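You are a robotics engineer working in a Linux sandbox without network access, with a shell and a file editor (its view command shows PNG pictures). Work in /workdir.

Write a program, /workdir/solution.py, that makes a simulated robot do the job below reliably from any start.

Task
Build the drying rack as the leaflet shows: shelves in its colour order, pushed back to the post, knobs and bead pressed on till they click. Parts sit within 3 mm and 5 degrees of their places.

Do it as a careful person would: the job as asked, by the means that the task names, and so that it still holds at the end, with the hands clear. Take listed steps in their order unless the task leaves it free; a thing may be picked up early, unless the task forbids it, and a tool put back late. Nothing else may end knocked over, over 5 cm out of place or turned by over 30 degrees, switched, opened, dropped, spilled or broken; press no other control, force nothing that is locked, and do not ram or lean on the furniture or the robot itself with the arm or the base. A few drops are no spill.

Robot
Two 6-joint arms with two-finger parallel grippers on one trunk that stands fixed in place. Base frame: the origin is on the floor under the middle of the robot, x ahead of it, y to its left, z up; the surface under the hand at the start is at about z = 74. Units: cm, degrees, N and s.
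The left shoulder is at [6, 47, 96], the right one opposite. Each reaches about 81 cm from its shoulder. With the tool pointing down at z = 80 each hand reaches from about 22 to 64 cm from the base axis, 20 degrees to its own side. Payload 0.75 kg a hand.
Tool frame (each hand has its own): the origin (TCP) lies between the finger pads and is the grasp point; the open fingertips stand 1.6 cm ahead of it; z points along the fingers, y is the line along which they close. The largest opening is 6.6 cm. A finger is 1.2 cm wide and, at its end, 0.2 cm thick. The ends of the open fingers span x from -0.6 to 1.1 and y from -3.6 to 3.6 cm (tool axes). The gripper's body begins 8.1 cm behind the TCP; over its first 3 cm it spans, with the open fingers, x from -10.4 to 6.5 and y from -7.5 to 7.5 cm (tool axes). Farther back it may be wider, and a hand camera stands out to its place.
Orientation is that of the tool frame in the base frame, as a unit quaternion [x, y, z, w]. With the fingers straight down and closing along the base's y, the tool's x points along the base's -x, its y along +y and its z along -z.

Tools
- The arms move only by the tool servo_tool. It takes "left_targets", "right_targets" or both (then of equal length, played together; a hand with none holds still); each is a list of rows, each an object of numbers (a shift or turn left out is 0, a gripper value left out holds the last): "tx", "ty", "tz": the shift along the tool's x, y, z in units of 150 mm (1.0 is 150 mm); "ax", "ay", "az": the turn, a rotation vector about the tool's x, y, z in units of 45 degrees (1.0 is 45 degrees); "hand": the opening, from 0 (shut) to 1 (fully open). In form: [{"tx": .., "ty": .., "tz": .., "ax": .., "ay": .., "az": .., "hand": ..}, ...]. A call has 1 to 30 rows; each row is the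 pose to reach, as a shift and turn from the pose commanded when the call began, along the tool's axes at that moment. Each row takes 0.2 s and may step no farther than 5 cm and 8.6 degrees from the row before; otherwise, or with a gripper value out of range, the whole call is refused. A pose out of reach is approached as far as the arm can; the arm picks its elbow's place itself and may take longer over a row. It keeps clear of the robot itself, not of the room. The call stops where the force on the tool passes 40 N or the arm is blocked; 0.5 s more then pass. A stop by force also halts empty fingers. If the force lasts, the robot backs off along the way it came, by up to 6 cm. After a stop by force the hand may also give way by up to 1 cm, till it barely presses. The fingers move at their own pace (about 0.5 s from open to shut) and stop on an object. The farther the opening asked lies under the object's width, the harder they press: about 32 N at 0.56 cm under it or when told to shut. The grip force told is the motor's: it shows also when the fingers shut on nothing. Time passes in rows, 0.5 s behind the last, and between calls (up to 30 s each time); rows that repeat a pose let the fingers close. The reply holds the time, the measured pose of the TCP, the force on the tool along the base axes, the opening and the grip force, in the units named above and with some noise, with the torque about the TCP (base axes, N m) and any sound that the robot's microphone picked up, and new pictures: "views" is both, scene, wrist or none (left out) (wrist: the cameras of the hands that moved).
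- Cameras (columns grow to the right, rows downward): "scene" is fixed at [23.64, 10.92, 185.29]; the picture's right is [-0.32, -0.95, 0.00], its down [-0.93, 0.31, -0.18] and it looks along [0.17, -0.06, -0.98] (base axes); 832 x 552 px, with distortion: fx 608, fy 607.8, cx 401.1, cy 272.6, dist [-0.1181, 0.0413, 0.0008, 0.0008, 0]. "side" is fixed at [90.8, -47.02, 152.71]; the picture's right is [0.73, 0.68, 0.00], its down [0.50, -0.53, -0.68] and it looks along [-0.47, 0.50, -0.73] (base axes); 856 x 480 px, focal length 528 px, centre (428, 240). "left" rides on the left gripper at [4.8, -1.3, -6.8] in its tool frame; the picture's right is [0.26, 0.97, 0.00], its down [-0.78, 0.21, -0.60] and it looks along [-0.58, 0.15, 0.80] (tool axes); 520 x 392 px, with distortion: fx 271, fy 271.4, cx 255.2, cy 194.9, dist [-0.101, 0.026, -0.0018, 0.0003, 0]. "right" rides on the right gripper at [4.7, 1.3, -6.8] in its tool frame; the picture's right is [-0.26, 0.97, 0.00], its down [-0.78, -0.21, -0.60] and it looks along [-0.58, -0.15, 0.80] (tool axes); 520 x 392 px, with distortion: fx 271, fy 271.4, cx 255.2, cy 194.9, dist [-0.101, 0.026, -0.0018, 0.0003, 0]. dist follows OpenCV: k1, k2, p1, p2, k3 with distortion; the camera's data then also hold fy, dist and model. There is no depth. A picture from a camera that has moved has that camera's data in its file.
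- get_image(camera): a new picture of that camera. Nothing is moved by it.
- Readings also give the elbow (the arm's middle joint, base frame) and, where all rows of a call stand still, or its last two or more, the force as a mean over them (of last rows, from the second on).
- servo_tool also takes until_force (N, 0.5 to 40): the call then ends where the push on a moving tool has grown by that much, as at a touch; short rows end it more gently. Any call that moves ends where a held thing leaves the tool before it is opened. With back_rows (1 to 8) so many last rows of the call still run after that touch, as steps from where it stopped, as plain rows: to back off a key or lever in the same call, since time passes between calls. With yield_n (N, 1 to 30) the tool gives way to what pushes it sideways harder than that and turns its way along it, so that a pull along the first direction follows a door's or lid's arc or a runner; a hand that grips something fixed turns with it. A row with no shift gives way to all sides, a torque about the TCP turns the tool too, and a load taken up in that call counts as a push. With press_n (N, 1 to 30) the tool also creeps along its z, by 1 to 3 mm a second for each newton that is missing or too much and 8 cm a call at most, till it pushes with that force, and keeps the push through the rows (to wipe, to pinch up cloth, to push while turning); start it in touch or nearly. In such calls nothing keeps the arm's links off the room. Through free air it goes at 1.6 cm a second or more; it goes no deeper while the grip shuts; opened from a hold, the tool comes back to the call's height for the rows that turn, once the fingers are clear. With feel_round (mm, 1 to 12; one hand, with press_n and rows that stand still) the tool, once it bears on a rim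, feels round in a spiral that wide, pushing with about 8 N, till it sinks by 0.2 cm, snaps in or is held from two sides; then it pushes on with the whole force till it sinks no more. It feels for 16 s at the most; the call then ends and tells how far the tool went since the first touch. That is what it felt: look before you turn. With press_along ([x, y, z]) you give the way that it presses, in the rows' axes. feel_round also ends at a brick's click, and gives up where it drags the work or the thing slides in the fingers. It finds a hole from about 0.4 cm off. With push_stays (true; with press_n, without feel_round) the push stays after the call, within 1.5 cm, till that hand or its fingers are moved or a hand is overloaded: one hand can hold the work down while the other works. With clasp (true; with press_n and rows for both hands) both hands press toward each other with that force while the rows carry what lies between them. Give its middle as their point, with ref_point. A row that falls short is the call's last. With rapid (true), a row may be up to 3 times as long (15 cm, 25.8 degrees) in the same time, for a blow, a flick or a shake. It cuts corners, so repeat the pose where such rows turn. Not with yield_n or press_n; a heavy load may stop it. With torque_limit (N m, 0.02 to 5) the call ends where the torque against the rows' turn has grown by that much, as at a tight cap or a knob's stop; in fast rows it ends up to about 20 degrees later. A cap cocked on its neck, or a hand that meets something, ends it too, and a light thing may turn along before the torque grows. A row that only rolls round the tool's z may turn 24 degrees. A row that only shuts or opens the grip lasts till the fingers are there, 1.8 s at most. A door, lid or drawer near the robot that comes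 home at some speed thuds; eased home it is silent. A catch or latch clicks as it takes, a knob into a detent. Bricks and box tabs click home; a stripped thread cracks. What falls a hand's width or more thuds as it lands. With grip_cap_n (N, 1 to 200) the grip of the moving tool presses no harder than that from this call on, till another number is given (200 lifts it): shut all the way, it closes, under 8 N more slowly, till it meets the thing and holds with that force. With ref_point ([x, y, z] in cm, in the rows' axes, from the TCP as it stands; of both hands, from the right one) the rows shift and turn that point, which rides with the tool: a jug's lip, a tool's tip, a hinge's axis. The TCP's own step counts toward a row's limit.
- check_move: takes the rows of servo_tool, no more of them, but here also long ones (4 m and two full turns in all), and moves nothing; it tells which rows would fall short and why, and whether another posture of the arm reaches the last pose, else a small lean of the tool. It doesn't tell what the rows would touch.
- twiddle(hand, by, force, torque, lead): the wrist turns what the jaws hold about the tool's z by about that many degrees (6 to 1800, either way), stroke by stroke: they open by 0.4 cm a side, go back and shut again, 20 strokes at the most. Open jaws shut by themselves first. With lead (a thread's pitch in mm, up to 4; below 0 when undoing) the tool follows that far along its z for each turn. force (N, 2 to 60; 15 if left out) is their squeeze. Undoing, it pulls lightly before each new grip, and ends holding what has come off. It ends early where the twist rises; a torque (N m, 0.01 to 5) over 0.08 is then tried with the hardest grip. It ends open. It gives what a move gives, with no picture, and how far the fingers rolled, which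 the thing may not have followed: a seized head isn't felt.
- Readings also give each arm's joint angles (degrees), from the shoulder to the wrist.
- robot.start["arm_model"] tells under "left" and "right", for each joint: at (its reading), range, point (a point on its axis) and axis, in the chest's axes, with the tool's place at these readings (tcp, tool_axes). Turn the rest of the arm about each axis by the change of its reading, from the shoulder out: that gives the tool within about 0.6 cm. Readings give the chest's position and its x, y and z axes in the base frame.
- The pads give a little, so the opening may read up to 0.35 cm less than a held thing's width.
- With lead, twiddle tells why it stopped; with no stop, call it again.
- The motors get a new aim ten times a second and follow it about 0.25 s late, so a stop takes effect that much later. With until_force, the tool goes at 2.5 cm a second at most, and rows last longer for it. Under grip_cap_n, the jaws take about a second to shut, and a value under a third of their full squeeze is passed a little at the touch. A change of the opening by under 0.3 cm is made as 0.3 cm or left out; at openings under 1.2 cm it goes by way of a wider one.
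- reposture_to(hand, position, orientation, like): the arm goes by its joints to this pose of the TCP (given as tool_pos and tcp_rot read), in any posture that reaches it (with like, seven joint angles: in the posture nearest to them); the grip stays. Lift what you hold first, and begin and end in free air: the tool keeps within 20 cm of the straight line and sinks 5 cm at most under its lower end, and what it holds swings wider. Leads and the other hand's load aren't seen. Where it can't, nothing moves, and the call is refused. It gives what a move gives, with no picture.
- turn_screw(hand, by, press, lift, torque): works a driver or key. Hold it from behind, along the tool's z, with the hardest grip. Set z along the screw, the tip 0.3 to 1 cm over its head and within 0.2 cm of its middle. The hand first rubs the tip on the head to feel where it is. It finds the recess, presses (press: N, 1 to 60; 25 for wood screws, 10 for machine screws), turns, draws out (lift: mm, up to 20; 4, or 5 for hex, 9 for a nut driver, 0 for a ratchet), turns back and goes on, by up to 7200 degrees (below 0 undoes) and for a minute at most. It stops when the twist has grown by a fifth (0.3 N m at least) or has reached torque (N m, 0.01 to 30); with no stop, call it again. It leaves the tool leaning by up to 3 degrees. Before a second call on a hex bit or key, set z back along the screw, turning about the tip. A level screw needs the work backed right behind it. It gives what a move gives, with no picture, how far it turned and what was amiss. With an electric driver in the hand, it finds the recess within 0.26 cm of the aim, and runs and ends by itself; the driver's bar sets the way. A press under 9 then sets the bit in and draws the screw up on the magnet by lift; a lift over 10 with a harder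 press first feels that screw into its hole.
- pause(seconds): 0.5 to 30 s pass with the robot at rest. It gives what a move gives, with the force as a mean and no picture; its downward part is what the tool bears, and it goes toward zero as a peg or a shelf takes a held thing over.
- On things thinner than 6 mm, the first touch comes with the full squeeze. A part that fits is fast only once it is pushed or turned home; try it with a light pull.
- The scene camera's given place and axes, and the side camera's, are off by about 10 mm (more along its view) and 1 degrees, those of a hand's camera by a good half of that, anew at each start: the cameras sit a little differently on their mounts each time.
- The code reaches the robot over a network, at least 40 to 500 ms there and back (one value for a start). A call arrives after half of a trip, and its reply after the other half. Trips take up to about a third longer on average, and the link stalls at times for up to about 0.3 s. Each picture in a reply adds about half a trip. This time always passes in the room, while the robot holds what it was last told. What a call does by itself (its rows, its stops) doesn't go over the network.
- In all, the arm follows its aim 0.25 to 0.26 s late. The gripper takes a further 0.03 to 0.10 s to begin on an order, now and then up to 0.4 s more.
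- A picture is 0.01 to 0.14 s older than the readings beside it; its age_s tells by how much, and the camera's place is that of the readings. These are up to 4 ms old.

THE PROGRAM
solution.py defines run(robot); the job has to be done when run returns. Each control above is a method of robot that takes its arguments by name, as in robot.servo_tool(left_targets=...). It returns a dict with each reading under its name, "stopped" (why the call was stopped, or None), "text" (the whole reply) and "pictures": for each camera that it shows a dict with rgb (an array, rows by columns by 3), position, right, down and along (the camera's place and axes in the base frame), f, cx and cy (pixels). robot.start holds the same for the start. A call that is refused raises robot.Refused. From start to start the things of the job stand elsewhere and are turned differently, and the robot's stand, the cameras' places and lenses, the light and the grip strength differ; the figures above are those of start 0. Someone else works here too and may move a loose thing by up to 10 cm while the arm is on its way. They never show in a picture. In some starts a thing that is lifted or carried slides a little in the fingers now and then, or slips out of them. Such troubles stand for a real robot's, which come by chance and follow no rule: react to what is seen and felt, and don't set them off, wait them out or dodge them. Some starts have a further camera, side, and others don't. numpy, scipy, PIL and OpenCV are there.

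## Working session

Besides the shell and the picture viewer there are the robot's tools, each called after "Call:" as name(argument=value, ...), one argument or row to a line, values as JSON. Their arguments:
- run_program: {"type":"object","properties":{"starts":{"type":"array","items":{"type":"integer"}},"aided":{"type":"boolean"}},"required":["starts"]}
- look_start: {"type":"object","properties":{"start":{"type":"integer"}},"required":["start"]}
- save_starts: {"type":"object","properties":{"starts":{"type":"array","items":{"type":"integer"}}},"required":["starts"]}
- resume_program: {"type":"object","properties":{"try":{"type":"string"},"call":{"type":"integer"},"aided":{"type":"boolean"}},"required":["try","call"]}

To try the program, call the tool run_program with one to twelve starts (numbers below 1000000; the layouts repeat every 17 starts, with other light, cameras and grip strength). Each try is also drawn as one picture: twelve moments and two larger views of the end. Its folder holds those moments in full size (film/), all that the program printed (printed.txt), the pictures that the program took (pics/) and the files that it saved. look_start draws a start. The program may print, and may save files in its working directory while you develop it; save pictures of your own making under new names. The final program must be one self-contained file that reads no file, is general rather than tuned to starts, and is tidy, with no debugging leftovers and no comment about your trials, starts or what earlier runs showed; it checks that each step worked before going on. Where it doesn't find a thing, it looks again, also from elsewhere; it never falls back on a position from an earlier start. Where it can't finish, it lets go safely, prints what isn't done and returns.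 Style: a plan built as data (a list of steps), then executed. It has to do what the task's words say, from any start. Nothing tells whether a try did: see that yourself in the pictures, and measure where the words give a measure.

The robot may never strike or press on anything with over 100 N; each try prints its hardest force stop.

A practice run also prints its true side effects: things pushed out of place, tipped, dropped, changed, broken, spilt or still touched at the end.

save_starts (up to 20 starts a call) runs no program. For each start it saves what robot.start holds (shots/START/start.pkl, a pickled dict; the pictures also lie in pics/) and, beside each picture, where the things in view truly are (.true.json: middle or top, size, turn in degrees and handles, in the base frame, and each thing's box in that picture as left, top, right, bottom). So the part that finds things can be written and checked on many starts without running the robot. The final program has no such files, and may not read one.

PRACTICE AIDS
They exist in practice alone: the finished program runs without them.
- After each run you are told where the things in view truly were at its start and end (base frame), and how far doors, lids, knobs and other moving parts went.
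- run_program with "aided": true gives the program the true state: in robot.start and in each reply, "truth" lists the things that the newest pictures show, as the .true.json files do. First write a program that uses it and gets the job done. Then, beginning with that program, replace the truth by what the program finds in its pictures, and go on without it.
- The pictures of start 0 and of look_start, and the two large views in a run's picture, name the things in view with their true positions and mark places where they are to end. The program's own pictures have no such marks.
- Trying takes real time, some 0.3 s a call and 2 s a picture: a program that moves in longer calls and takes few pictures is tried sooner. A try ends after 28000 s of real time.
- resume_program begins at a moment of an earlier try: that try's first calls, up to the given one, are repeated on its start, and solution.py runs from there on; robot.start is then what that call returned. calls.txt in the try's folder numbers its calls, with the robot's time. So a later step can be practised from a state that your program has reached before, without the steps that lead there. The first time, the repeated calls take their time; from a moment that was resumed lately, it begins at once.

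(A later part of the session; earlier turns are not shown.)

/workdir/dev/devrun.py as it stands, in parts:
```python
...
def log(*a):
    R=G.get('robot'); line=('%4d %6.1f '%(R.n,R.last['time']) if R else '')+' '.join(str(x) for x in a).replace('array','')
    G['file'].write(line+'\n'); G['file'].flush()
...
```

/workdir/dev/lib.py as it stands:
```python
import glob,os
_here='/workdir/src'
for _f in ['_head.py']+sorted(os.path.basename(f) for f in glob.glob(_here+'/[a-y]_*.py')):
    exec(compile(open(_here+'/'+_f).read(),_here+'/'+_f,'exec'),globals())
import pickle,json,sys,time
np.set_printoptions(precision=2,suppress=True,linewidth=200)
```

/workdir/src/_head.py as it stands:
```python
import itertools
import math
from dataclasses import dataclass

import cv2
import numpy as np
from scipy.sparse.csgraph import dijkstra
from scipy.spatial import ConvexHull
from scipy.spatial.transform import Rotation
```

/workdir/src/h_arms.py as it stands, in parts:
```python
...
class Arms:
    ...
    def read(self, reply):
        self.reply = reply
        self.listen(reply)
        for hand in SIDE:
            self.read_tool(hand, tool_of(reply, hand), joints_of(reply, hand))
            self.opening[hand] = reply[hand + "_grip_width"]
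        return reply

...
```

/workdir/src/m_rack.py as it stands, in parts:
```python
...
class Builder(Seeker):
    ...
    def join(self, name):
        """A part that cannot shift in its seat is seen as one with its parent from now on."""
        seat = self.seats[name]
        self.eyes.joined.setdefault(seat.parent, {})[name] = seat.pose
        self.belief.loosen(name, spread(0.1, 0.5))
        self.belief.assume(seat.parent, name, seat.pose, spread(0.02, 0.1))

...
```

```bash
cd /workdir; sed -n 285,548p src/m_rack.py
```

```text
        self.let_go(hold)
        self.belief.loosen("base", spread((0.3, 0.3, 0.1), (1, 1, 3)))
        self.belief.assume(None, "base", path[-1], FLAT)
        self.arms.grip(hand, OPEN)
        if not self.eyes.look(hand, "base"):
            raise Missing("base")

    def push_base(self):
        """Push the base back to its last site, where there is room before it for the shelves. Open fingers keep it square."""
        site = self.base_at(self.sites[1])
        way = site[:3, 1]
        for _ in range(4):
            if way @ (site - self.belief.pose("base"))[:3, 3] < 0.9:
                self.reserved = Boxes.of()
                return
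            rack = Boxes.join([self.boxes(name, "base") for name in self.things() if self.belief.rides(name, "base")])
            lane = rack.at([blend(self.belief.pose("base"), site, share) for share in (0.35, 0.7, 1.0)])
            for hand in SIDE:
                if self.arm(hand).room(lane).min() < 2.5:
                    self.rest(hand)
            hand, tip = self.touch("base", BASE_FRONT, way)
            tool = self.arms.tool(hand)
            self.arms.creep(hand, moved(tool, apply(site, BASE_FRONT) - apply(tool, tip)), tip, 0.25, 0.3)
            self.belief.local["base"] = moved(site, (apply(self.arms.tool(hand), tip) - apply(site, BASE_FRONT)) * [1, 1, 0])
            self.belief.loosen("base", spread((0.5, 0.3, 0.02), (0.1, 0.1, 2.5)))
            self.draw_back(hand, way)
            if not self.eyes.look(hand, "base"):
                raise Missing("base")
        raise Trouble("the base did not come to its site")

    # Parts that go into a seat

    def seated(self, name, short=0.0):
        """The part's pose in the room when it is so far short of its seat."""
        seat = self.seats[name]
        return self.belief.pose(seat.parent) @ seat.before(short)

    def way(self, name):
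        seat = self.seats[name]
        return self.belief.pose(seat.parent)[:3, :3] @ seat.way

    def focus(self, hold, gate):
        """Have the eyes mind the part's nose, and the mouth that it has to find."""
        name, seat = hold.name, self.seats[hold.name]
        back = inv(self.in_rack(seat.parent))
        rack = {other: back @ self.in_rack(other) for other in self.things() if self.belief.rides(other, "base")}
        self.eyes.mind("mouth", seat.parent, rack, gate.middle, gate.reach, (0.1, 0.1, 0.05))
        self.eyes.mind("nose", name, {name: np.eye(4)}, apply(inv(hold.put), seat.nose), 3.5, 0.015)

    def nose(self, hold):
        """The part's nose in the tool's frame."""
        return apply(self.belief.pose("nose", hold.hand) @ inv(hold.put), self.seats[hold.name].nose)

    def tool_for(self, hold, short, aside=(0, 0)):
        """The tool's pose when the part is so far short of its seat, with its nose a little beside its way.

        A part that already runs through one opening is swung about it. It also swings in the
        fingers then, which the tool follows only a little way.
        """
        seat, way = self.seats[hold.name], self.way(hold.name)
        T, step = self.belief.pose("mouth") @ seat.before(short), self.across(hold.name) @ aside
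        depth = seat.gates[0].short - short
        tool = inv(self.belief.pose("nose", hold.hand))
        if len(seat.gates) == 1 or depth <= 4:
            return moved(T, step) @ hold.put @ tool
        pivot, swung = apply(T, seat.nose) - way * depth, hold.swing(inv(tool))
        tool = tool @ about_pads(swung - np.clip(swung, -8 * DEG, 8 * DEG))
        return pose(pivot, rot(np.cross(way, step) / depth)) @ pose(-pivot) @ T @ hold.put @ tool

    def across(self, name):
        """Two directions across a part's way in; the second is upward if the way is level."""
        return frame((0, 0, 0), self.way(name), (0.1, 0.1, 1))[:3, :2]

    def is_level(self, name):
        return abs(self.way(name)[2]) < 0.5

    def sway(self, name):
        """How far the rack's top has given way to a part, beyond the play of its joints."""
        parent = self.seats[name].parent
        given = self.belief.pose(parent) - self.belief.pose("base") @ self.in_rack(parent)
        return max(0.0, self.way(name) @ given[:3, 3] - SWAY)

    def short(self, hold):
        """How far the part's nose is short of its seat."""
        seat = self.seats[hold.name]
        home = apply(self.belief.pose("mouth") @ seat.pose, seat.nose)
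        return float(self.way(hold.name) @ (home - apply(self.arms.tool(hold.hand), self.nose(hold))))

    def beside(self, hold, aside=(0, 0)):
        """The step across its way that would take the part's nose to where it is wanted."""
        return self.arms.miss(hold.hand, self.tool_for(hold, self.short(hold), aside), self.nose(hold))

    def fetch(self, name, hands=tuple(SIDE), more=()):
        """Take a part such that it can go into its seat; where one hold will not do, set it down in between."""
        def path():
            return [self.seated(name, d) for d in self.seats[name].shorts()]

        for hold in list(self.holds.values()):
            if hold.name == name and self.suit(hold, path(), more):
                return hold
            self.put_aside(hold)
        self.locate(name)
        for _ in range(6):
            hold, spot = self.choose(name, path(), hands, more)
            stuck = self.placed(name)
            self.take(hold)
            (self.draw_out if stuck else self.lift)(hold)
            if spot is None:
                return hold
            self.set_down(hold, spot)
        raise Trouble("the %s cannot be taken as it has to be" % name)

    def draw_out(self, hold):
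        """Draw a held part out of its seat along its own line, as it is."""
        name, seat, T = hold.name, self.seats[hold.name], self.belief.pose(hold.name)
        axis = T[:3, :3] @ (seat.way @ seat.pose[:3, :3])
        homes = self.seated(name), self.belief.pose("base") @ self.in_rack(name)
        out = seat.shorts()[-1] - min(self.way(name) @ (home - T)[:3, 3] for home in homes)
        goal = moved(self.arms.tool(hold.hand), -axis * np.sign(axis @ self.way(name)) * max(out, 0))
        self.arms.line(hold.hand, goal, 0.7, free=False)

    def bring(self, hold):
        """Carry the part before its seat, and tell which cameras look on."""
        name, hand, seat = hold.name, hold.hand, self.seats[hold.name]
        self.focus(hold, seat.gates[0])
        poses, cameras = [self.tool_for(hold, d) for d in seat.shorts()], [hand]
        parent, opening = self.belief.pose(seat.parent), self.arms.opening[hand]
        sweep = self.sweep(hand, poses + [backed(poses[0], HOVER), moved(poses[-1], EZ * 5)], opening + SPARE)
        loads = KINDS[name].boxes.at([T @ self.belief.local[name] for T in poses])
        way = self.belief.pose("base")[:3, :3] @ seat.sight_way
        if self.watch(OTHER[hand], apply(parent, seat.sights), 19, way, [sweep, loads],
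                      [self.sweep(hand, poses[3:4], opening)], self.misses[name][-2:]):
            cameras.append(OTHER[hand])
        else:
            self.make_way(hand, poses)
        if seat.slides:
            above = moved(poses[-1], EZ * max(0.0, PLATFORM + 3 - self.seated(name)[2, 3]))
            self.travel(hand, moved(above, -self.way(name) * 1.5))
            self.sight(hold, [hand])
            self.arms.line(hand, moved(self.tool_for(hold, seat.shorts()[-1]), EZ * 1.5), 1.5)
        else:
            self.travel(hand, poses[-1])
        self.engaged = hold
        self.sight(hold, cameras, "base", details=["mouth"])
        return cameras

    def marks(self, name, *more):
        """The things that show where a part's seat is; they may have been nudged."""
        marks = list(dict.fromkeys([*more, self.seats[name].parent]))
        for mark in marks:
            self.belief.loosen(mark, NUDGED[mark.split()[-1]])
        if name == "bead":
            self.belief.assume("yoke", "rod", self.seats["rod"].before(0.1), spread((0.2, 50, 50), 50))
        return marks

    def sight(self, hold, cameras, *more, details=()):
        """See how the part lies to its seat."""
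        name = hold.name
        marks = self.marks(name, *more)
        details = [*details, *["nose"] * bool(KINDS[name].shape.radius > 7 and name != "yoke" and "shelf" not in name)]
        self.belief.loosen(name, self.eyes.in_fingers(name, spread((0.015, 0.005, 0.015), (0.1, 0.3, 0.1))))
        looks = [self.eyes.verdicts(camera, *marks, name, *details) for camera in cameras]
        trace("nose", self, hold)
        if not any(look[name] for look in looks):
            raise Trouble("the %s cannot be seen in the fingers" % name)
        gone = [mark for mark in marks if {look[mark] for look in looks} - {None} == {False}]
        if more and marks[-1] in gone:
            raise Missing(gone[0])

    def along(self, hold, shorts, aside=(0, 0), free=False):
        """Take the part through points of its way in."""
        poses, way = [moved(self.tool_for(hold, d, aside), hold.trim) for d in shorts], self.way(hold.name)
        point = self.nose(hold) if self.is_level(hold.name) else None
        path = self.arms.readings(hold.hand, poses, point, None if self.seats[hold.name].slides else way)
        self.arms.run(hold.hand, path, free=free)

    def wiggle(self, hold, gate, aside, turned):
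        """Move the nose about where it is held up, pressing lightly, and on a firm rim harder toward the end."""
        name, hand = hold.name, hold.hand
        way, nose, middle = self.way(name), self.nose(hold), self.tool_for(hold, self.short(hold), aside)
        radii = np.insert(WIGGLE, -2, [0.24] * 10 * gate.firm)
        crosswise = name == "rod" and self.short(hold) < gate.short - 0.5
        circles = np.array([radius * heading((2.4 if crosswise else 0.95) * k + turned)[:2] for k, radius in enumerate(radii)])
        path = self.arms.readings(hand, moved(middle, circles @ self.across(name).T), nose, way)
        newtons = np.maximum(1.6, np.linspace(-2, 4.5, len(path)) * gate.firm)
        self.arms.run(hand, path + np.outer(newtons, self.arms.strained(hand, path[0], nose, way)), free=False)
        self.belief.loosen(name, self.eyes.in_fingers(name, spread((0.03, 0.005, 0.03), (0.1, 0.8, 0.1))))

    def aim(self, hold, gate, aside, cameras):
        """Draw the nose back and bring it to the brink of an opening, until it is seen to stand before it."""
        brink = gate.short + (0.6 if self.is_level(hold.name) else 1.0)
        for _ in range(3):
            self.along(hold, np.r_[np.arange(self.short(hold), brink + STROKE[0], 0.7)[1:], brink + STROKE], aside, free=True)
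            self.sight(hold, cameras)
            if norm(self.beside(hold, aside)) < 0.25 and self.short(hold) > gate.short + 0.1:
                break

    def advance(self, hold, gate, short, aside, cameras):
        """Take the part on along its way in; False if something holds it up."""
        for attempt, over in enumerate((0, 0.15, 0.4, 0.7)):
            before = self.short(hold)
            aim = short - over * (before < gate.short - 0.35)
            self.along(hold, np.linspace(before, aim, 6 if before - short < 1.5 else 9)[1:], aside, hold.name == "rod" and not attempt)
            for _ in range(0 if gate.firm else 2 if gate.give else 1):
                lag = self.short(hold) - gate.short + gate.give
                if lag > 0.12:
                    aim -= min(lag, 0.6) + 0.1
                    self.along(hold, np.linspace(self.short(hold), aim, 5)[1:], aside)
            trace("nose", self, hold)
            if self.short(hold) > short + 0.25 and gate.firm:
                self.belief.loosen(hold.name, self.eyes.in_fingers(hold.name, PIVOTED))
            self.sight(hold, cameras)
            if self.short(hold) < short + 0.25:
                return True
            on_rim = abs(self.short(hold) - gate.short) < 0.2
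            if on_rim and gate.firm and not attempt:
                hold.trim = np.clip(hold.trim + 0.4 * self.beside(hold, aside), -0.25, 0.25)
            if attempt or on_rim or self.sway(hold.name) > 0.4:
                self.wiggle(hold, gate, aside, 2.4 * attempt)
                trace("note", "wiggled")
                self.sight(hold, cameras)
                if self.short(hold) < short + 0.25:
                    return True
                if self.short(hold) > gate.short - (0.35 if attempt else 0.1) or self.sway(hold.name) > 0.6:
                    return False
        return self.short(hold) < short + 0.6

    def feel_rim(self, hold, gate, camera):
        """A nose that is held up by a rim tells how high the rim is, which a camera cannot tell from how far it is."""
        belief, seat = self.belief, self.seats[hold.name]
        error = self.short(hold) - gate.short
        if 0.12 < error < 0.45:
            sight = unit(belief.pose(camera + " camera", seat.parent)[:3, 3] - gate.middle)
            belief.loosen("mouth", np.pad(np.outer(sight, sight) + 0.3 * np.outer(seat.way, seat.way), (0, 3)) * error ** 2)
            row = seat.way @ lever(belief.pose(hold.hand, "mouth")[:3, :3] @ self.nose(hold)
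                                   + (belief.pose(hold.hand, "mouth") - belief.pose("nose", "mouth"))[:3, 3])[:3]
            belief.learn("mouth", "nose", np.outer(row, row) / 0.06 ** 2, row * error / 0.06 ** 2)
            trace("note", "rim %.2f -> %.2f" % (error, self.short(hold) - gate.short))

    def swing_back(self, hold, cameras):
        """While a part that has swung in the fingers stands on its nose, turn the tool back to how it took the part."""
        name, hand, belief = hold.name, hold.hand, self.belief
        swung = hold.swing(belief.local[name])
        trace("note", "swung %.1f" % (swung / DEG))
        if abs(swung) > 4 * DEG:
            path = self.arms.readings(hand, [self.arms.tool(hand) @ about_pads(a) for a in np.linspace(0, swung, 10)])
            self.arms.run(hand, path + self.arms.strained(hand, path[0], self.nose(hold), 4 * self.way(name)), free=False)
            belief.local[name] = about_pads(-swung) @ belief.local[name]
            belief.loosen(name, self.eyes.in_fingers(name, PIVOTED * 4))
            self.sight(hold, cameras)
            trace("note", "swung back %.1f" % (hold.swing(belief.local[name]) / DEG))

    def insert(self, hold, cameras):
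        """Take the part in by sight; where its nose meets a rim, it is drawn back and tried a little aside."""
        for number, gate in enumerate(self.seats[hold.name].gates):
            if number:
                self.focus(hold, gate)
                self.sight(hold, cameras, details=["mouth"])
            misses = self.misses[hold.name]
            for aside in pecks(PECK_RADII[len(misses) % len(PECK_RADII)]) + (0, SAG * self.is_level(hold.name)):
                trace("note", "peck %s %.1f %s mouth %s" % (hold.name, gate.short, aside, self.belief.local["mouth"][:3, 3]))
                self.aim(hold, gate, aside, cameras)
                if self.sway(hold.name) > 0.7:
                    raise Missing("base", "has been pushed away")
```

```bash
cd /workdir; cat dev/t106.py; cat dev/lg.sh; cat dev/mk.py; ls runs | tail -30
```

```text
import glob,re,sys
import numpy as np
rows=[]
for d in sorted(sum([glob.glob('runs/%s_*'%k) for k in sys.argv[1:]],[])):
    try: L=open(d+'/log.txt').read().split('\n')
    except: continue
    step=None
    for i,l in enumerate(L):
        if 'STEP' in l: step=l.split('STEP ')[1]
        if not step or 'knob' not in step: continue
        if 'note choice' in l: grip=re.search(r'(left|right) cost \S+ grip (\d+)',l).groups()
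        if 'note peck' in l:
            # collect until next peck/press/trouble
            noses=[];j=i+1;wig=0
            while not any(k in L[j] for k in('note peck',' press ','TROUBLE','STEP')):
                if '  nose ' in L[j]:
                    v=[float(x) for x in re.findall(r'-?\d+\.\d*',L[j].split('nose')[1].split(' sd')[0])]; noses.append(v)
                wig+='wiggled' in L[j]
                j+=1
            end='peck' if 'note peck' in L[j] else 'press' if ' press ' in L[j] else 'trouble'
            sunk=[];snap=0
            while end=='press' and (' press ' in L[j] or '!' in L[j]):
                if 'sunk' in L[j]: sunk.append(float(L[j].split('sunk')[1].split()[0]))
                snap+='snap' in L[j]
                j+=1
            rest=[]
            while j<len(L) and 'STEP' not in L[j] and 'note peck' not in L[j]: rest.append(L[j]); j+=1
            rest='\n'.join(rest)
            out=end if end!='press' else 'CLICK%d'%(2*len(sunk)) if snap else 'fell' if 'TROUBLE' in rest else 'later'
            if noses:
                n=noses[-1]
                print(d[5:],step[:6].ljust(6),grip[0][0],grip[1].rjust(2),'short %5.2f lat %5.2f %5.2f lean %5.2f wig %d'%(n[0],n[1],n[2],n[-1],wig),out.ljust(8),'sunk %s'%(sunk[:1]+sunk[-2:]))
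# usage: lg.sh run step-regex next-regex [grep -v pattern]
awk "/STEP $2/{f=1;next} /STEP /{f=0} f" /workdir/runs/$1/log.txt | grep -v "${3:- see }" | sed "s/ sd \[.*//; s/  */ /g; s/\[ /[/g; s/ \]/]/g; s/'//g; s/[()]//g; s/, / /g" | cut -c1-${W:-150}
"""Join the sources and the logging harness into one file."""
import glob,re,ast,sys
parts=[open('/workdir/src/_head.py').read()]+[open(f).read() for f in sorted(glob.glob('/workdir/src/[a-y]_*.py'))]
s="import sys,types,os,pickle,traceback\n__name__='lib'; lib=sys.modules['lib']=types.ModuleType('lib')\n"+'\n\n\n'.join(p.strip('\n') for p in parts)+'\n'
d=open('/workdir/dev/devrun.py').read()
cut=lambda a,b:d[d.index(a):d.index(b)]
s+='\nnp.set_printoptions(precision=2,suppress=True,linewidth=200)\nlib.__dict__.update(globals())\n'+cut('class Counted','lib.trace=trace')+cut('def save(','def load(')+cut('def finish','def find_ck')
s+='def run(robot):\n    steps(Worker(begin(robot)),PLAN%s)\n'%(sys.argv[1] if len(sys.argv)>1 else '')
ast.parse(s); open('/workdir/solution.py','w').write(s); print(len(s.split('\n')),'lines')
054_start143
054_start144
054_start150
054_start151
054_start152
055_start145
055_start146
055_start147
055_start148
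055_start149
055_start153
055_start154
055_start155
055_start156
055_start158
055_start159
055_start167
056_start147
057_start167
058_start157
058_start160
058_start161
058_start162
058_start163
058_start164
058_start166
058_start168
058_start169
058_start170
058_start171
```

```bash
cd /workdir; W=190 bash dev/lg.sh 058_start166 "yellow knob" XXX | sed -n 1,70p; grep -n "def trace" -A45 dev/devrun.py | head -90
```

```text
 562 852.4 see left left board sup 0.96 n 182 far 19 sur 0 [-0. 0. 0.02 0.05 0.02 -0.08]
 562 852.4 note fits [0.89 0.82 0.81 0.83 0.8 0.71 0.8 0.68 0.7 0.71 0.69 0.65 0.67 0.68 0.71 0.7 0.68 0.67 0.67]
 562 852.4 hole yellow knob 1.02 slant 0.98
 562 852.4 see left yellow knob sup 0.86 n 60 far 17 sur 4 [0.1 -0.16 0.43 -0.07 -0.53 0.34]
 562 852.4 note lie 0 lead 0.22 slant 0.98
 562 852.4 note choice yellow knob left cost 0.1 grip 2 stops 2
 564 857.2 see left yellow knob sup 0.91 n 77 far 13 sur 9 [-0.05 -0.01 0.17 1.82 -0.97 0.39]
 569 864.9 miss take [-0.04 0.03 0.09]
 570 866.1 note grip yellow knob 1.96 for 2.10 force 32.6
 572 868.1 see left yellow knob sup 0.96 n 66 far 9 sur 1 [0.02 -0.02 -0.06 0.01 0.18 0.09]
 576 881.9 see left base sup 0.70 n 379 far 15 sur 0 [-0.02 -0.02 0.04 0.07 0.17 0.05]
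 576 881.9 see left yellow shelf sup 0.75 n 461 far 13 sur 0 [0.01 -0. -0.01 0.25 0.05 0.05]
 576 881.9 see left yellow knob sup 0.84 n 66 far 9 sur 1 [0.01 -0.01 -0.02 -0.06 0.47 0.24]
 576 881.9 see left mouth sup 0.88 n 56 far 12 sur 1 [0.01 0. -0.06 -0.31 -0.09 -0.03]
 577 881.9 see right base sup 0.60 n 389 far 34 sur 0 [-0. 0.04 -0.02 -0.18 0.07 -0.01]
 577 881.9 see right yellow shelf sup 0.46 n 330 far 34 sur 2 [0.08 -0.06 0.01 0.77 0.67 0.46]
 577 881.9 see right yellow knob sup 0.59 n 28 far 27 sur 21 [0.37 -0.22 -0.14 -1.09 -1.5 -0.25]
 577 881.9 see right mouth sup 0.69 n 64 far 28 sur 3 [-0.01 0.06 -0. 0.16 0.05 0.1]
 577 881.9 nose 2.11 [-0.1 -0.52 -0.] [1.56 1.17 -0.29] [0.5 -1.6 2.1] lean -0.02
 577 881.9 note peck yellow knob 1.0 [0. 0.] mouth [0. 0.04 0.03]
 579 886.0 see left yellow shelf sup 0.77 n 576 far 12 sur 2 [0.01 -0.08 0.17 -0.69 0.09 -0.15]
 579 886.0 see left yellow knob sup 0.85 n 66 far 9 sur 2 [0.01 0.04 -0.29 0.31 0.27 0.18]
 580 886.0 see right yellow shelf sup 0.47 n 299 far 34 sur 0 [-0. 0.01 0. 0.21 -0.01 -0.13]
 580 886.0 see right yellow knob sup 0.63 n 22 far 28 sur 26 [-0.06 0.15 0.03 -0.11 -0.2 -0.04]
 580 886.0 nose 1.58 [-0.2 0.3 0.] [0.48 0.46 -0.03] [0.2 -2.7 4.1] lean 0.02
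 582 890.2 see left yellow shelf sup 0.79 n 509 far 12 sur 0 [0.03 -0.04 0.11 -0.05 0.06 0.01]
 582 890.2 see left yellow knob sup 0.83 n 65 far 9 sur 4 [-0.01 0.04 -0.26 0.39 -0.51 -0.23]
 583 890.2 see right yellow shelf sup 0.48 n 303 far 34 sur 0 [0. -0. 0. 0.32 0.03 -0.]
 583 890.2 see right yellow knob sup 0.47 n 24 far 27 sur 45 [0.06 0.22 -0.06 -1.04 -1.79 -0.84]
 583 890.2 nose 1.87 [0.13 -0.03 -0.] [0.03 0.25 0.14] [1.0 -1.6 3.9] lean 0.02
 584 893.5 nose 0.48 [-0.09 0.04 0.] [0.04 0.07 -0.19] [0.1 0.5 3.1] lean 0.02
 585 893.5 see left yellow shelf sup 0.78 n 483 far 11 sur 0 [0.01 -0.06 0.08 0.05 0.06 -0.06]
 585 893.5 see left yellow knob sup 0.84 n 65 far 9 sur 4 [0.02 0.04 -0.29 0.61 0.71 0.4]
 586 893.5 see right yellow shelf sup 0.48 n 246 far 34 sur 1 [0.03 0.02 0.01 0.3 0.14 -0.13]
 586 893.5 see right yellow knob sup 0.20 n 29 far 28 sur 20 [0.19 -0.13 -0.04 -0.01 -0. 0.02]
 586 893.5 nose 0.48 [-0.06 0.04 0.] [0.04 0.01 -0.34] [0.1 0.5 3.1] lean 0.01
 587 896.5 nose 0.36 [-0.03 0.03 0.] [0.04 -0.18 0.04] [1.4 -1.0 3.3] lean 0.01
 588 896.5 see left yellow shelf sup 0.78 n 482 far 11 sur 2 [0.01 -0. 0.03 0.75 0.47 0.27]
 588 896.5 see left yellow knob sup 0.84 n 65 far 9 sur 2 [0.01 0.04 -0.29 0.55 0.66 0.37]
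 589 896.5 see right yellow shelf sup 0.49 n 245 far 33 sur 2 [-0.03 0.03 -0.01 -0.16 -0.25 -0.46]
 589 896.5 see right yellow knob sup 0.21 n 30 far 28 sur 22 [0.21 -0.11 -0.04 -0.04 -0.03 0.18]
 589 896.5 nose 0.44 [0.01 0.07 0.] [-1.13 -0.18 -0.03] [1.4 -1.0 3.3] lean -0.08
 590 899.0 press 2 sunk 0.34 left [-0.08 0.13 -0.34 0.3  0.32 0.04] [0.6 -1.9 1.9]
 591 900.6 press 4 sunk 0.56 left [-0.11 -0.04 -0.22 -0.03 0.21 -0.13] [0.8 -4.9 11.2]
 592 902.2 press 6 sunk 0.69 left [0.04 -0.07 -0.13 -0.17 -0.47 -0.06] [2.1 -7.3 14.0]
 593 903.8 press 8 sunk 0.71 left [-0.03 -0.03 -0.03 -0.07 -0.24 0.08] [-3.0 2.3 12.7]
 594 905.3 press 10 sunk 0.76 left [-0.06 0.1  -0.05 0.07 0.1  -0.02] [-4.5 3.5 14.2]
 595 906.9 press 12 sunk 0.99 left [-0.03 0.06 -0.23 -0.27 0.11 -0.08] [1.3 -5.2 17.4]
 596 908.5 press 14 sunk 1.33 left [-0.  0.1  -0.34 -0.28 0.  -0.11] [2.6 -5.8 18.2]
 600 913.8 see left yellow shelf sup 0.79 n 478 far 13 sur 11 [-0.2 0.12 0.17 -0.21 -0.15 -0.55]
 600 913.8 see left yellow knob sup 0.31 n 52 far 11 sur 42 [0.31 -0.01 0.02 -0.28 -0.11 -0.22]
 601 913.8 see right yellow shelf sup 0.42 n 331 far 35 sur 3 [0.07 0. 0.02 0.64 0.49 0.44]
 601 913.8 see right yellow knob sup 0.41 n 41 far 28 sur 16 [-0.22 -0.18 0.03 0.81 1.53 0.59]
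 601 913.8 seat yellow knob [0.12 0.06 0.21 -0.46 -0.03 -0.15]
 602 913.8 see left base sup 0.72 n 325 far 16 sur 1 [0.06 -0.06 0.05 0.15 0.48 0.32]
 602 913.8 see left yellow shelf sup 0.79 n 477 far 13 sur 0 [-0.01 -0.01 0.03 0.32 0.01 -0.11]
 603 913.8 see right base sup 0.59 n 416 far 34 sur 6 [-0.01 0.01 -0. 0.23 0.1 -0.19]
 603 913.8 see right yellow shelf sup 0.42 n 325 far 34 sur 2 [0.06 0.02 0.02 0.65 0.22 0.24]
 603 913.8 seat yellow shelf [-0.04 -0.24 -0.01 0.29 -0.06 0.11]
 605 917.5 see left yellow knob sup 0.26 n 70 far 14 sur 19 [0.21 0.16 0.04 0.03 0.65 0.17]
 605 917.5 TROUBLE the yellow knob is not where it was
 610 926.3 see scene base sup 0.54 n 396 far 142 sur 1 [-0.01 0.01 0.01 -0.08 0.16 -0.07]
 610 926.3 see scene left board sup 0.82 n 219 far 161 sur 1 [0. 0.07 -0.07 0.56 -0.12 0.03]
 610 926.3 see scene right board sup 0.77 n 284 far 147 sur 3 [-0.14 0.06 -0.12 0.32 0.26 0.26]
 610 926.3 see scene red shelf sup 0.89 n 434 far 147 sur 0 [0. 0.01 0.06 0.02 -0.16 0.04]
 613 930.5 spot scene yellow knob [0.09 0.07] [52.8 39. 75.5] 
 615 932.8 spot side yellow knob [0.07 0.06] [27.8 -28. 75.5] 
 617 935.1 spot scene yellow knob [0.08 0.06] [52.8 39. 75.5] 
 618 935.1 spot side yellow knob [0.08 0.08 0.07] [37.8 -25.6 75.5] 
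 620 939.1 spot right yellow knob [0.02 0.02 0.01] [56.4 32.8 75.5] 
22:def trace(kind,*a):
23-    if kind=='see':
24-        cam,name,view,m,prior,sur=a
25-        log('  see',cam,name,'sup %.2f n %d far %.0f sur %.0f'%(m.support,len(m.points),norm(m.points.mean(0)),sur),offset(prior,m.pose)*U)
26-        if G.get('view') is not view: G['view']=view; G['im']=cv2.resize(np.uint8(view.rgb.clip(0,255))[...,::-1],None,fx=2,fy=2,interpolation=cv2.INTER_CUBIC)
27-        for u,v in (view.project(m.points)+0.5)*2-0.5: cv2.circle(G['im'],(int(round(u)),int(round(v))),1,(0,255,0) if m.support>=lib.SURE else (255,0,255),-1)
28-        os.makedirs('ov',exist_ok=True); cv2.imwrite('ov/%03d_%s.jpg'%(G['robot'].n,cam),G['im'])
29-    elif kind=='nose':
30-        b,h=a; seat=b.seats[h.name]; P=b.belief.pose('nose','mouth')@inv(h.put); sh=b.short(h); S=seat.before(sh)
31-        log('  nose %5.2f'%sh,apply(P,seat.nose)-apply(S,seat.nose),offset(S,P)[3:]/DEG,b.arms.reply[h.hand+'_contact_force'],'lean %.2f'%(b.way(h.name)@(b.belief.pose(seat.parent)-b.belief.pose('base')@b.in_rack(seat.parent))[:3,3]),'sd',np.sqrt(np.diag((lambda L:L@b.belief.doubt('nose','mouth')@L.T)(lever(apply(P,seat.nose)-(P@h.put)[:3,3])))[:3]))
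32-    elif kind=='press':
33-        b,sunk,N,goals=a
34-        log('  press',N,'sunk %.2f'%sunk,*[(hand,offset(goals[hand],b.arms.tool(hand))*U,b.arms.reply[hand+'_contact_force']) for hand in goals])
35-    elif kind=='spot':
36-        cam,name,sc,T=a; t=G.get('truth',{}).get(name)
37-        log('  spot',cam,name,sc,'' if T is None else T[:3,3],'' if t is None or T is None else 'err %s %.0f'%(T[:3,3]-t[:3,3],gap(T,t)[1]/DEG))
38-    elif kind=='hole':
39-        view,name,T,ratio=a; u,v=view.project(T[:3,3]).astype(int); im=np.pad(np.uint8(view.rgb.clip(0,255)),((40,40),(40,40),(0,0)))[v:v+80,u:u+80,::-1]
40-        log('  hole',name,'%.2f slant %.2f'%(ratio,unit(inv(T)[:3,3])[2])); os.makedirs('ov',exist_ok=True); cv2.imwrite('ov/hole_%03d_%03d.png'%(G['robot'].n,ratio*100),im)
41-    elif kind=='trouble': log('TROUBLE',a[0])
42-    elif kind=='seat': log('  seat',a[0],a[1]*U)
43-    else: log(' ',kind,*a)
44-lib.trace=trace
45-def start_truth(layout):
46-    th={}
47-    for f in glob.glob(f'/workdir/shots/{layout}/pics/*.true.json'):
48-        for t in json.load(open(f))['things']: th[t['name'],tuple(t['centre'])]=t
49-    return list(th.values())
50-def which_layout(start):
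51-    b=[t for t in start['truth'] if t['name']=='rack base'][0]['centre']
52-    return min(range(17),key=lambda s:norm(np.array([t for t in start_truth(s) if t['name']=='rack base'][0]['centre'])-b))
53-def colour_of(layout,t):
54-    st=pickle.load(open(f'/workdir/shots/{layout}/start.pkl','rb')); best=None
55-    for cam in('scene','side'):
56-        p=st['pictures'][cam]; v=View(p)
57-        for tt in json.load(open(f'/workdir/shots/{layout}/pics/000_{cam}.true.json'))['things']:
58-            if tt['name']==t['name'] and tt['centre']==t['centre'] and 'box' in tt:
59-                x0,y0,x1,y1=tt['box']; px=v.rgb[max(y0,0):y1,max(x0,0):x1].reshape(-1,3).astype(float); r,g,b=px.T; s=px.sum(1)+30
60-                sc={'blue':((b-r)/s>0.2)&(b>g*1.2)&(g>r),'green':((g-r)/s>0.15)&(g>b*1.2),'yellow':((g-b)/s>0.24)&(r>g),'red':((r-g)/s>0.3)}
61-                for c,m in sc.items():
62-                    if (c in('blue','yellow'))==(t['centre'][1]>np.mean([u['centre'][1] for u in start_truth(layout) if u['name']=='side panel'])) and len(m) and (best is None or m.mean()>best[0]): best=(m.mean(),c)
63-    return best[1] if best else '?'
64-def true_poses(layout):
65-    out={}; T=start_truth(layout); pans=sorted([t for t in T if t['name']=='side panel'],key=lambda t:-t['centre'][1])
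66-    for t,nm,sg in zip(pans,('left','right'),(1,-1)):
67-        yaw=(t['yaw']-(0 if sg>0 else 180))*DEG; P=flat(*t['centre'][:2],74.6+TENON,yaw)@shift(-0.4*sg,0,0); out[nm+' panel']=P
```

```bash
cd /workdir; cat > dev/t107.py <<'E'
import glob,re,sys
import numpy as np
rows=[]
for d in sorted(sum([glob.glob('runs/%s_*'%k) for k in sys.argv[1:]],[])):
    try: L=open(d+'/log.txt').read().split('\n')
    except: continue
    step=None;hand=None;held=False;ep=None
    for i,l in enumerate(L):
        if 'STEP' in l: step=l.split('STEP ')[1].strip(); held=False
        if not step or 'knob' not in step: continue
        if 'note choice' in l: hand=re.search(r'(left|right) cost',l).group(1)
        if 'note grip' in l and 'knob' in l: held=True; ep=dict(run=d[5:],step=step,own=[],ac=[]); rows.append(ep)
        if ' press ' in l or 'TROUBLE' in l: held=False
        m=re.search(r'see (left|right) \w+ knob sup (\S+) n (\d+) far (\d+) sur (\d+) \[(.*)\]',l)
        if m and held:
            v=[float(x) for x in m.group(6).split()]
            ep['own' if m.group(1)==hand else 'ac'].append((float(m.group(2)),int(m.group(3)),int(m.group(5)),v))
for e in rows:
    if e['ac']:
        print(e['run'],e['step'][:6].ljust(6),'own z',' '.join('%5.2f'%o[3][2] for o in e['own'][:4]),'| ac',' '.join('(%.2f n%d s%d %.2f)'%(a[0],a[1],a[2],np.hypot(*a[3][:2])) for a in e['ac'][:4]))
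E
python dev/t107.py 055 058 | cut -c1-170
```

```text
055_start145 blue k own z  0.11 -0.00  0.11  0.09 | ac (0.89 n19 s2 0.13) (0.86 n20 s1 0.02) (0.87 n20 s0 0.02) (0.60 n20 s3 0.05)
055_start145 green  own z -0.20  0.04 -0.15 -0.11 | ac (0.77 n18 s5 0.07) (0.54 n17 s2 0.03) (0.45 n20 s21 0.11) (0.79 n15 s3 0.04)
055_start145 yellow own z -0.07  0.01  0.00 -0.06 | ac (0.63 n28 s4 0.05) (0.73 n25 s2 0.00) (0.65 n26 s7 0.01) (0.66 n22 s6 0.07)
055_start145 red kn own z -0.01  0.05  0.10  0.06 | ac (0.94 n26 s2 0.09) (0.71 n26 s11 0.04) (0.73 n28 s31 0.07)
055_start146 blue k own z  0.09  0.08 -0.07 -0.06 | ac (0.43 n19 s15 0.30) (0.33 n16 s27 0.22) (0.44 n15 s41 0.22) (0.43 n15 s17 0.22)
055_start146 green  own z -0.03  0.05  0.03  0.05 | ac (0.90 n16 s1 0.05) (0.86 n16 s1 0.02) (0.79 n16 s1 0.05)
055_start146 yellow own z -0.17 -0.06 -0.08 -0.07 | ac (0.74 n21 s2 0.01) (0.76 n22 s1 0.01) (0.82 n21 s0 0.01) (0.56 n22 s1 0.03)
055_start146 red kn own z -0.06 -0.05 -0.02 -0.02 | ac (0.81 n28 s3 0.04) (0.68 n28 s1 0.01) (0.63 n29 s1 0.01) (0.66 n28 s1 0.01)
055_start147 blue k own z -0.04 -0.05  0.04  0.04 | ac (0.65 n19 s6 0.18) (0.60 n21 s14 0.10) (0.45 n16 s9 0.08) (0.65 n15 s4 0.07)
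055_start147 green  own z  0.05  0.04  0.05 -0.11 | ac (0.55 n24 s11 0.28) (0.84 n13 s58 0.29) (0.26 n14 s21 0.25)
055_start148 blue k own z  0.01 -0.08 -0.11 -0.09 | ac (0.89 n23 s1 0.03) (0.84 n23 s2 0.04) (0.56 n21 s7 0.01)
055_start148 green  own z  0.03 -0.01  0.08  0.09 | ac (0.61 n15 s10 0.07) (0.75 n16 s5 0.07) (0.85 n16 s5 0.02) (0.48 n17 s4 0.04)
055_start148 yellow own z  0.06  0.03 -0.01  1.44 | ac (0.21 n42 s19 0.62) (0.12 n41 s17 0.56)
055_start148 yellow own z  0.11  0.16  0.06  0.09 | ac (0.82 n30 s3 0.03) (0.79 n22 s5 0.00) (0.69 n25 s2 0.04) (0.73 n22 s2 0.00)
055_start148 red kn own z  0.06  0.07  0.07  0.07 | ac (0.70 n15 s8 0.04) (0.77 n15 s8 0.15) (0.51 n19 s57 0.33) (0.84 n15 s1 0.08)
055_start149 blue k own z  0.03 -0.04  0.05  0.03 | ac (0.86 n19 s4 0.09) (0.71 n18 s5 0.05) (0.58 n18 s1 0.05) (0.60 n20 s10 0.06)
055_start149 green  own z  0.05  0.07  0.09  0.05 | ac (0.78 n16 s1 0.10) (0.57 n18 s2 0.04) (0.56 n16 s4 0.06) (0.63 n15 s5 0.02)
055_start149 yellow own z  0.04  0.09  0.10  0.07 | ac (0.69 n17 s5 0.04) (0.66 n16 s5 0.01) (0.44 n16 s6 0.07) (0.57 n19 s44 0.32)
055_start149 red kn own z  0.08  0.09  0.05  0.05 | ac (0.69 n24 s4 0.02) (0.47 n25 s7 0.06) (0.70 n24 s5 0.08) (0.49 n24 s6 0.06)
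055_start153 blue k own z -0.09  0.01 -0.10 -0.08 | ac (0.92 n21 s0 0.00) (0.85 n20 s2 0.05) (0.87 n21 s2 0.04) (0.69 n21 s6 0.08)
055_start153 green  own z  0.02 -0.00 -0.01 -0.06 | ac (0.88 n17 s1 0.02) (0.85 n19 s2 0.04) (0.86 n18 s1 0.01) (0.75 n18 s0 0.00)
055_start153 yellow own z  0.00  0.03  0.07  0.04 | ac (0.90 n26 s4 0.05) (0.70 n26 s9 0.04) (0.58 n28 s4 0.05) (0.75 n26 s3 0.03)
055_start153 red kn own z -0.15 -0.11 -0.10 -0.11 | ac (0.79 n16 s1 0.04) (0.78 n15 s2 0.03) (0.52 n16 s2 0.04) (0.57 n18 s21 0.24)
055_start154 blue k own z -0.10 -0.01  0.02  0.02 | ac (0.95 n15 s1 0.09) (0.65 n13 s9 0.02) (0.73 n14 s4 0.02) (0.41 n21 s55 0.32)
055_start154 green  own z  0.02 -0.03  0.02  0.06 | ac (0.53 n17 s12 0.04) (0.92 n15 s3 0.04) (0.47 n19 s36 0.24)
055_start154 yellow own z -0.11  0.00 -0.00 -0.01 | ac (0.67 n25 s10 0.04) (0.65 n26 s26 0.24) (0.63 n25 s12 0.35)
055_start154 red kn own z  0.10  0.08  0.09  0.08 | ac (0.96 n20 s2 0.08) (0.60 n23 s39 0.15) (0.40 n20 s3 0.05)
055_start155 blue k own z  0.03 -0.00 -0.06 -0.05 | ac (0.78 n19 s0 0.00) (0.88 n18 s0 0.04) (0.87 n19 s1 0.01) (0.40 n18 s2 0.01)
055_start155 green  own z  0.30  0.10  0.08  0.07 | ac (0.73 n15 s4 0.05) (0.78 n15 s6 0.01) (0.51 n14 s6 0.05)
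055_start155 yellow own z  0.00  0.09  0.03  0.04 | ac (0.51 n28 s1 0.04) (0.62 n26 s1 0.02) (0.69 n27 s1 0.01) (0.48 n26 s6 0.01)
055_start155 red kn own z -0.08 -0.08 -0.07 -0.11 | ac (0.61 n21 s8 0.08) (0.83 n16 s5 0.05) (0.44 n22 s40 0.28)
055_start156 blue k own z  0.08  0.14  0.25  0.18 | ac (0.77 n14 s2 0.14) (0.74 n14 s7 0.05) (0.61 n16 s2 0.01) (0.45 n14 s4 0.03)
055_start156 green  own z  0.33  0.04  0.05  0.02 | ac (0.86 n21 s3 0.17) (0.92 n22 s1 0.04) (0.85 n21 s3 0.04) (0.83 n24 s2 0.03)
055_start156 yellow own z  0.35  0.21  0.17  0.16 | ac (0.98 n16 s0 0.05) (0.98 n16 s1 0.01) (0.93 n16 s3 0.01) (0.42 n12 s1 0.02)
055_start156 red kn own z -0.10 -0.08 -0.15 -0.12 | ac (0.82 n21 s9 0.18) (0.61 n15 s12 0.12) (0.61 n20 s10 0.07) (0.43 n20 s1 0.01)
055_start158 blue k own z -0.03 -0.08 -0.08 -0.06 | ac (0.91 n18 s3 0.06) (0.82 n18 s1 0.03) (0.83 n17 s2 0.06) (0.78 n16 s1 0.01)
055_start158 green  own z  0.18  0.17  0.04  0.13 | ac (0.66 n14 s5 0.22) (0.29 n14 s13 0.07) (0.69 n14 s1 0.06)
055_start158 yellow own z  0.06 -0.07 -0.07 -0.07 | ac (0.85 n17 s2 0.04) (0.54 n18 s17 0.12) (0.59 n14 s1 0.02) (0.53 n13 s5 0.04)
055_start158 red kn own z -0.10 -0.05 -0.04 -0.07 | ac (0.36 n28 s3 0.02) (0.51 n27 s3 0.03) (0.42 n26 s1 0.02) (0.60 n15 s4 0.04)
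055_start159 blue k own z  0.16  0.16  0.12  0.16 | ac (0.73 n13 s1 0.02) (0.70 n12 s2 0.02)
055_start159 green  own z -0.03  0.01  0.02  0.08 | ac (0.63 n12 s6 0.13)
055_start159 yellow own z  0.05  0.03 -0.01 -0.03 | ac (0.80 n34 s2 0.06) (0.84 n30 s1 0.04) (0.79 n31 s6 0.06) (0.81 n29 s3 0.04)
055_start159 red kn own z -0.14 -0.05 -0.01 -0.05 | ac (0.95 n28 s2 0.09) (0.65 n28 s6 0.04) (0.59 n27 s4 0.04)
055_start167 blue k own z  0.06 -0.04 -0.10 -0.10 | ac (0.86 n14 s2 0.09) (0.49 n16 s11 0.17) (0.55 n13 s6 0.07)
055_start167 green  own z -0.27 -0.09  0.00  0.01 | ac (0.91 n16 s2 0.14) (0.75 n15 s1 0.01) (0.85 n15 s3 0.03) (0.54 n15 s6 0.03)
055_start167 yellow own z -0.10 -0.06 -0.01  0.07 | ac (0.78 n23 s8 0.34) (0.76 n22 s5 0.04) (0.79 n21 s7 0.05) (0.54 n24 s5 0.15)
058_start157 blue k own z -0.12 -0.03 -0.03  0.04 | ac (0.70 n16 s4 0.15) (0.43 n16 s3 0.03) (0.38 n19 s35 0.16) (0.45 n16 s3 0.08)
058_start157 green  own z -0.07  0.06  0.05  0.05 | ac (0.75 n17 s3 0.10) (0.78 n16 s2 0.02) (0.74 n16 s0 0.01) (0.71 n12 s3 0.06)
058_start157 yellow own z -0.08 -0.07 -0.07 -0.07 | ac (0.92 n29 s1 0.03) (0.55 n28 s4 0.02) (0.36 n26 s21 0.22) (0.14 n15 s2 0.07)
058_start157 red kn own z  0.11  0.06  0.16  0.10 | ac (0.83 n22 s5 0.14) (0.95 n23 s1 0.02) (0.75 n19 s2 0.02)
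058_start160 blue k own z  0.03  0.16  0.06  0.07 | ac (0.44 n20 s7 0.12) (0.44 n23 s4 0.07) (0.22 n25 s124 0.42) (0.71 n19 s2 0.06)
058_start160 green  own z -0.04  0.25 -0.01 -0.03 | ac (0.68 n15 s16 0.11) (0.72 n18 s2 0.08) (0.64 n18 s2 0.11) (0.73 n14 s1 0.07)
058_start160 yellow own z  0.03  0.01  0.04  0.01 | ac (0.63 n13 s2 0.12) (0.83 n14 s0 0.06) (0.39 n20 s38 0.39) (0.79 n14 s4 0.02)
058_start160 red kn own z  0.02  0.01  0.06  0.05 | ac (0.87 n23 s5 0.11) (0.65 n26 s34 0.10) (0.72 n25 s35 0.23) (0.50 n27 s54 0.35)
058_start161 blue k own z  0.02  0.02 -0.06 -0.06 | ac (0.93 n19 s4 0.06) (0.97 n19 s0 0.01) (0.97 n19 s1 0.03) (0.71 n17 s2 0.05)
058_start161 green  own z  0.12  0.05  0.05  0.06 | ac (0.63 n14 s11 0.02) (0.83 n15 s2 0.07) (0.83 n16 s5 0.07) (0.35 n19 s4 0.06)
058_start161 yellow own z -0.13 -0.10 -0.10 -0.20 | ac (0.70 n27 s5 0.03) (0.80 n26 s7 0.08) (0.76 n27 s7 0.07) (0.64 n31 s18 0.15)
058_start161 red kn own z -0.15 -0.15 -0.07 -0.13 | ac (0.75 n17 s0 0.03) (0.52 n17 s6 0.09) (0.50 n18 s5 0.05) (0.58 n22 s28 0.26)
058_start162 blue k own z  0.04  0.01  0.03  0.01 | ac (0.72 n20 s1 0.05) (0.39 n20 s4 0.04) (0.60 n19 s2 0.06) (0.52 n17 s1 0.04)
058_start162 green  own z -0.10 -0.05  0.07  0.05 | ac (0.57 n15 s7 0.16) (0.69 n14 s1 0.01) (0.53 n18 s43 0.24) (0.49 n18 s3 0.05)
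058_start162 yellow own z -0.10 -0.07 -0.02 -0.05 | ac (0.82 n17 s1 0.03) (0.83 n17 s2 0.03) (0.85 n18 s0 0.01) (0.76 n19 s2 0.02)
058_start162 red kn own z -0.06  0.02  0.08  0.06 | ac (0.81 n14 s3 0.15) (0.62 n15 s1 0.02) (0.72 n15 s3 0.01) (0.62 n18 s57 0.23)
058_start163 blue k own z  0.07  0.02  0.00  0.09 | ac (0.67 n19 s10 0.13) (0.68 n20 s6 0.07) (0.38 n16 s1 0.02) (0.50 n15 s1 0.02)
058_start163 green  own z  0.15 -0.02  0.02  0.00 | ac (0.92 n21 s3 0.10) (0.87 n21 s1 0.01) (0.76 n21 s2 0.02) (0.83 n22 s2 0.03)
058_start163 yellow own z  0.02  0.01  0.01  0.06 | ac (0.80 n18 s0 0.06) (0.74 n17 s4 0.04) (0.56 n17 s1 0.02) (0.62 n17 s2 0.00)
058_start163 red kn own z -0.10 -0.06  0.00  0.01 | ac (0.58 n27 s4 0.09) (0.59 n22 s51 0.02) (0.57 n29 s27 0.24) (0.56 n30 s30 0.24)
058_start164 blue k own z -0.03 -0.01  0.02  0.01 | ac (0.76 n17 s2 0.15) (0.44 n16 s4 0.06) (0.46 n20 s22 0.18) (0.49 n14 s22 0.09)
058_start164 green  own z  0.13  0.06 -0.15 -0.13 | ac (0.59 n24 s9 0.34) (0.87 n12 s86 0.33) (0.41 n15 s4 0.10)
058_start164 yellow own z  0.01  0.01  0.06 -0.15 | ac (0.83 n22 s3 0.11) (0.86 n22 s2 0.04) (0.81 n23 s4 0.03) (0.70 n23 s2 0.04)
058_start164 red kn own z -0.11 -0.09 -0.07 -0.12 | ac (0.73 n22 s4 0.04) (0.43 n13 s0 0.05)
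058_start166 blue k own z  0.06 -0.02  0.08  0.09 | ac (0.82 n17 s5 0.22) (0.56 n16 s2 0.06) (0.42 n18 s7 0.08) (0.46 n16 s4 0.05)
058_start166 green  own z  0.03  0.01  0.04  0.03 | ac (0.83 n14 s0 0.02) (0.76 n12 s1 0.01) (0.83 n14 s1 0.02)
058_start166 yellow own z -0.06 -0.02 -0.29 -0.26 | ac (0.59 n28 s21 0.43) (0.63 n22 s26 0.16) (0.47 n24 s45 0.23) (0.20 n29 s20 0.23)
058_start168 blue k own z  0.12 -0.06  0.05  0.05 | ac (0.96 n18 s2 0.15) (0.99 n18 s1 0.02) (0.99 n18 s1 0.04) (0.65 n14 s3 0.01)
058_start168 green  own z  0.16  0.29  0.09  0.07 | ac (0.91 n17 s0 0.06) (0.79 n15 s1 0.03) (0.43 n17 s22 0.26) (0.76 n13 s15 0.04)
058_start168 yellow own z -0.12 -0.09 -0.09 -0.05 | ac (0.90 n18 s1 0.03) (0.78 n19 s3 0.03) (0.61 n18 s1 0.00) (0.56 n21 s48 0.22)
058_start168 red kn own z  0.05  0.06  0.04  0.05 | ac (0.76 n19 s4 0.03) (0.65 n16 s3 0.10) (0.72 n16 s2 0.08) (0.72 n16 s1 0.05)
058_start169 blue k own z -0.12 -0.09 -0.10 -0.13 | ac (0.61 n13 s1 0.03) (0.55 n14 s3 0.05) (0.57 n12 s1 0.00)
058_start169 green  own z -0.09  0.01  0.01  0.00 | ac (0.43 n19 s15 0.32) (0.94 n12 s111 0.42) (0.49 n18 s4 0.19)
058_start169 yellow own z  0.09  0.04  0.05  0.05 | ac (0.72 n15 s3 0.07) (0.85 n15 s0 0.01) (0.48 n15 s1 0.02) (0.51 n22 s43 0.35)
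058_start169 red kn own z -0.19 -0.13 -0.03 -0.02 | ac (0.95 n28 s5 0.18) (0.83 n25 s4 0.04) (0.71 n27 s17 0.07) (0.54 n27 s43 0.19)
058_start170 blue k own z  0.06  0.10 -0.06  0.04 | ac (0.80 n20 s5 0.07) (0.54 n12 s1 0.04) (0.49 n12 s0 0.04)
058_start170 green  own z  0.11  0.01  0.01  0.00 | ac (0.85 n26 s3 0.05) (0.81 n27 s1 0.03) (0.64 n24 s4 0.00) (0.65 n24 s1 0.02)
058_start170 yellow own z  0.04  0.15  0.12  0.08 | ac (0.66 n15 s7 0.10) (0.76 n14 s1 0.04) (0.72 n13 s2 0.14)
058_start170 red kn own z -0.13 -0.13 -0.08 -0.09 | ac (0.87 n17 s1 0.06) (0.60 n16 s1 0.04) (0.50 n23 s96 0.39) (0.52 n14 s5 0.04)
058_start171 blue k own z  0.02  0.03  0.07  0.06 | ac (0.64 n18 s4 0.13) (0.27 n23 s91 0.40) (0.37 n20 s21 0.06) (0.50 n16 s2 0.05)
058_start171 green  own z  0.07  0.04  0.03  0.03 | ac (0.52 n19 s28 0.47) (0.81 n12 s4 0.03) (0.59 n13 s5 0.05) (0.68 n16 s6 0.07)
058_start171 yellow own z -0.13 -0.14 -0.11 -0.09 | ac (0.33 n17 s3 0.03) (0.73 n16 s1 0.06) (0.53 n17 s38 0.41) (0.55 n13 s1 0.02)
058_start171 red kn own z -0.14 -0.22 -0.15 -0.11 | ac (0.85 n17 s2 0.05) (0.49 n17 s2 0.03) (0.59 n21 s20 0.19) (0.79 n13 s27 0.09)
```

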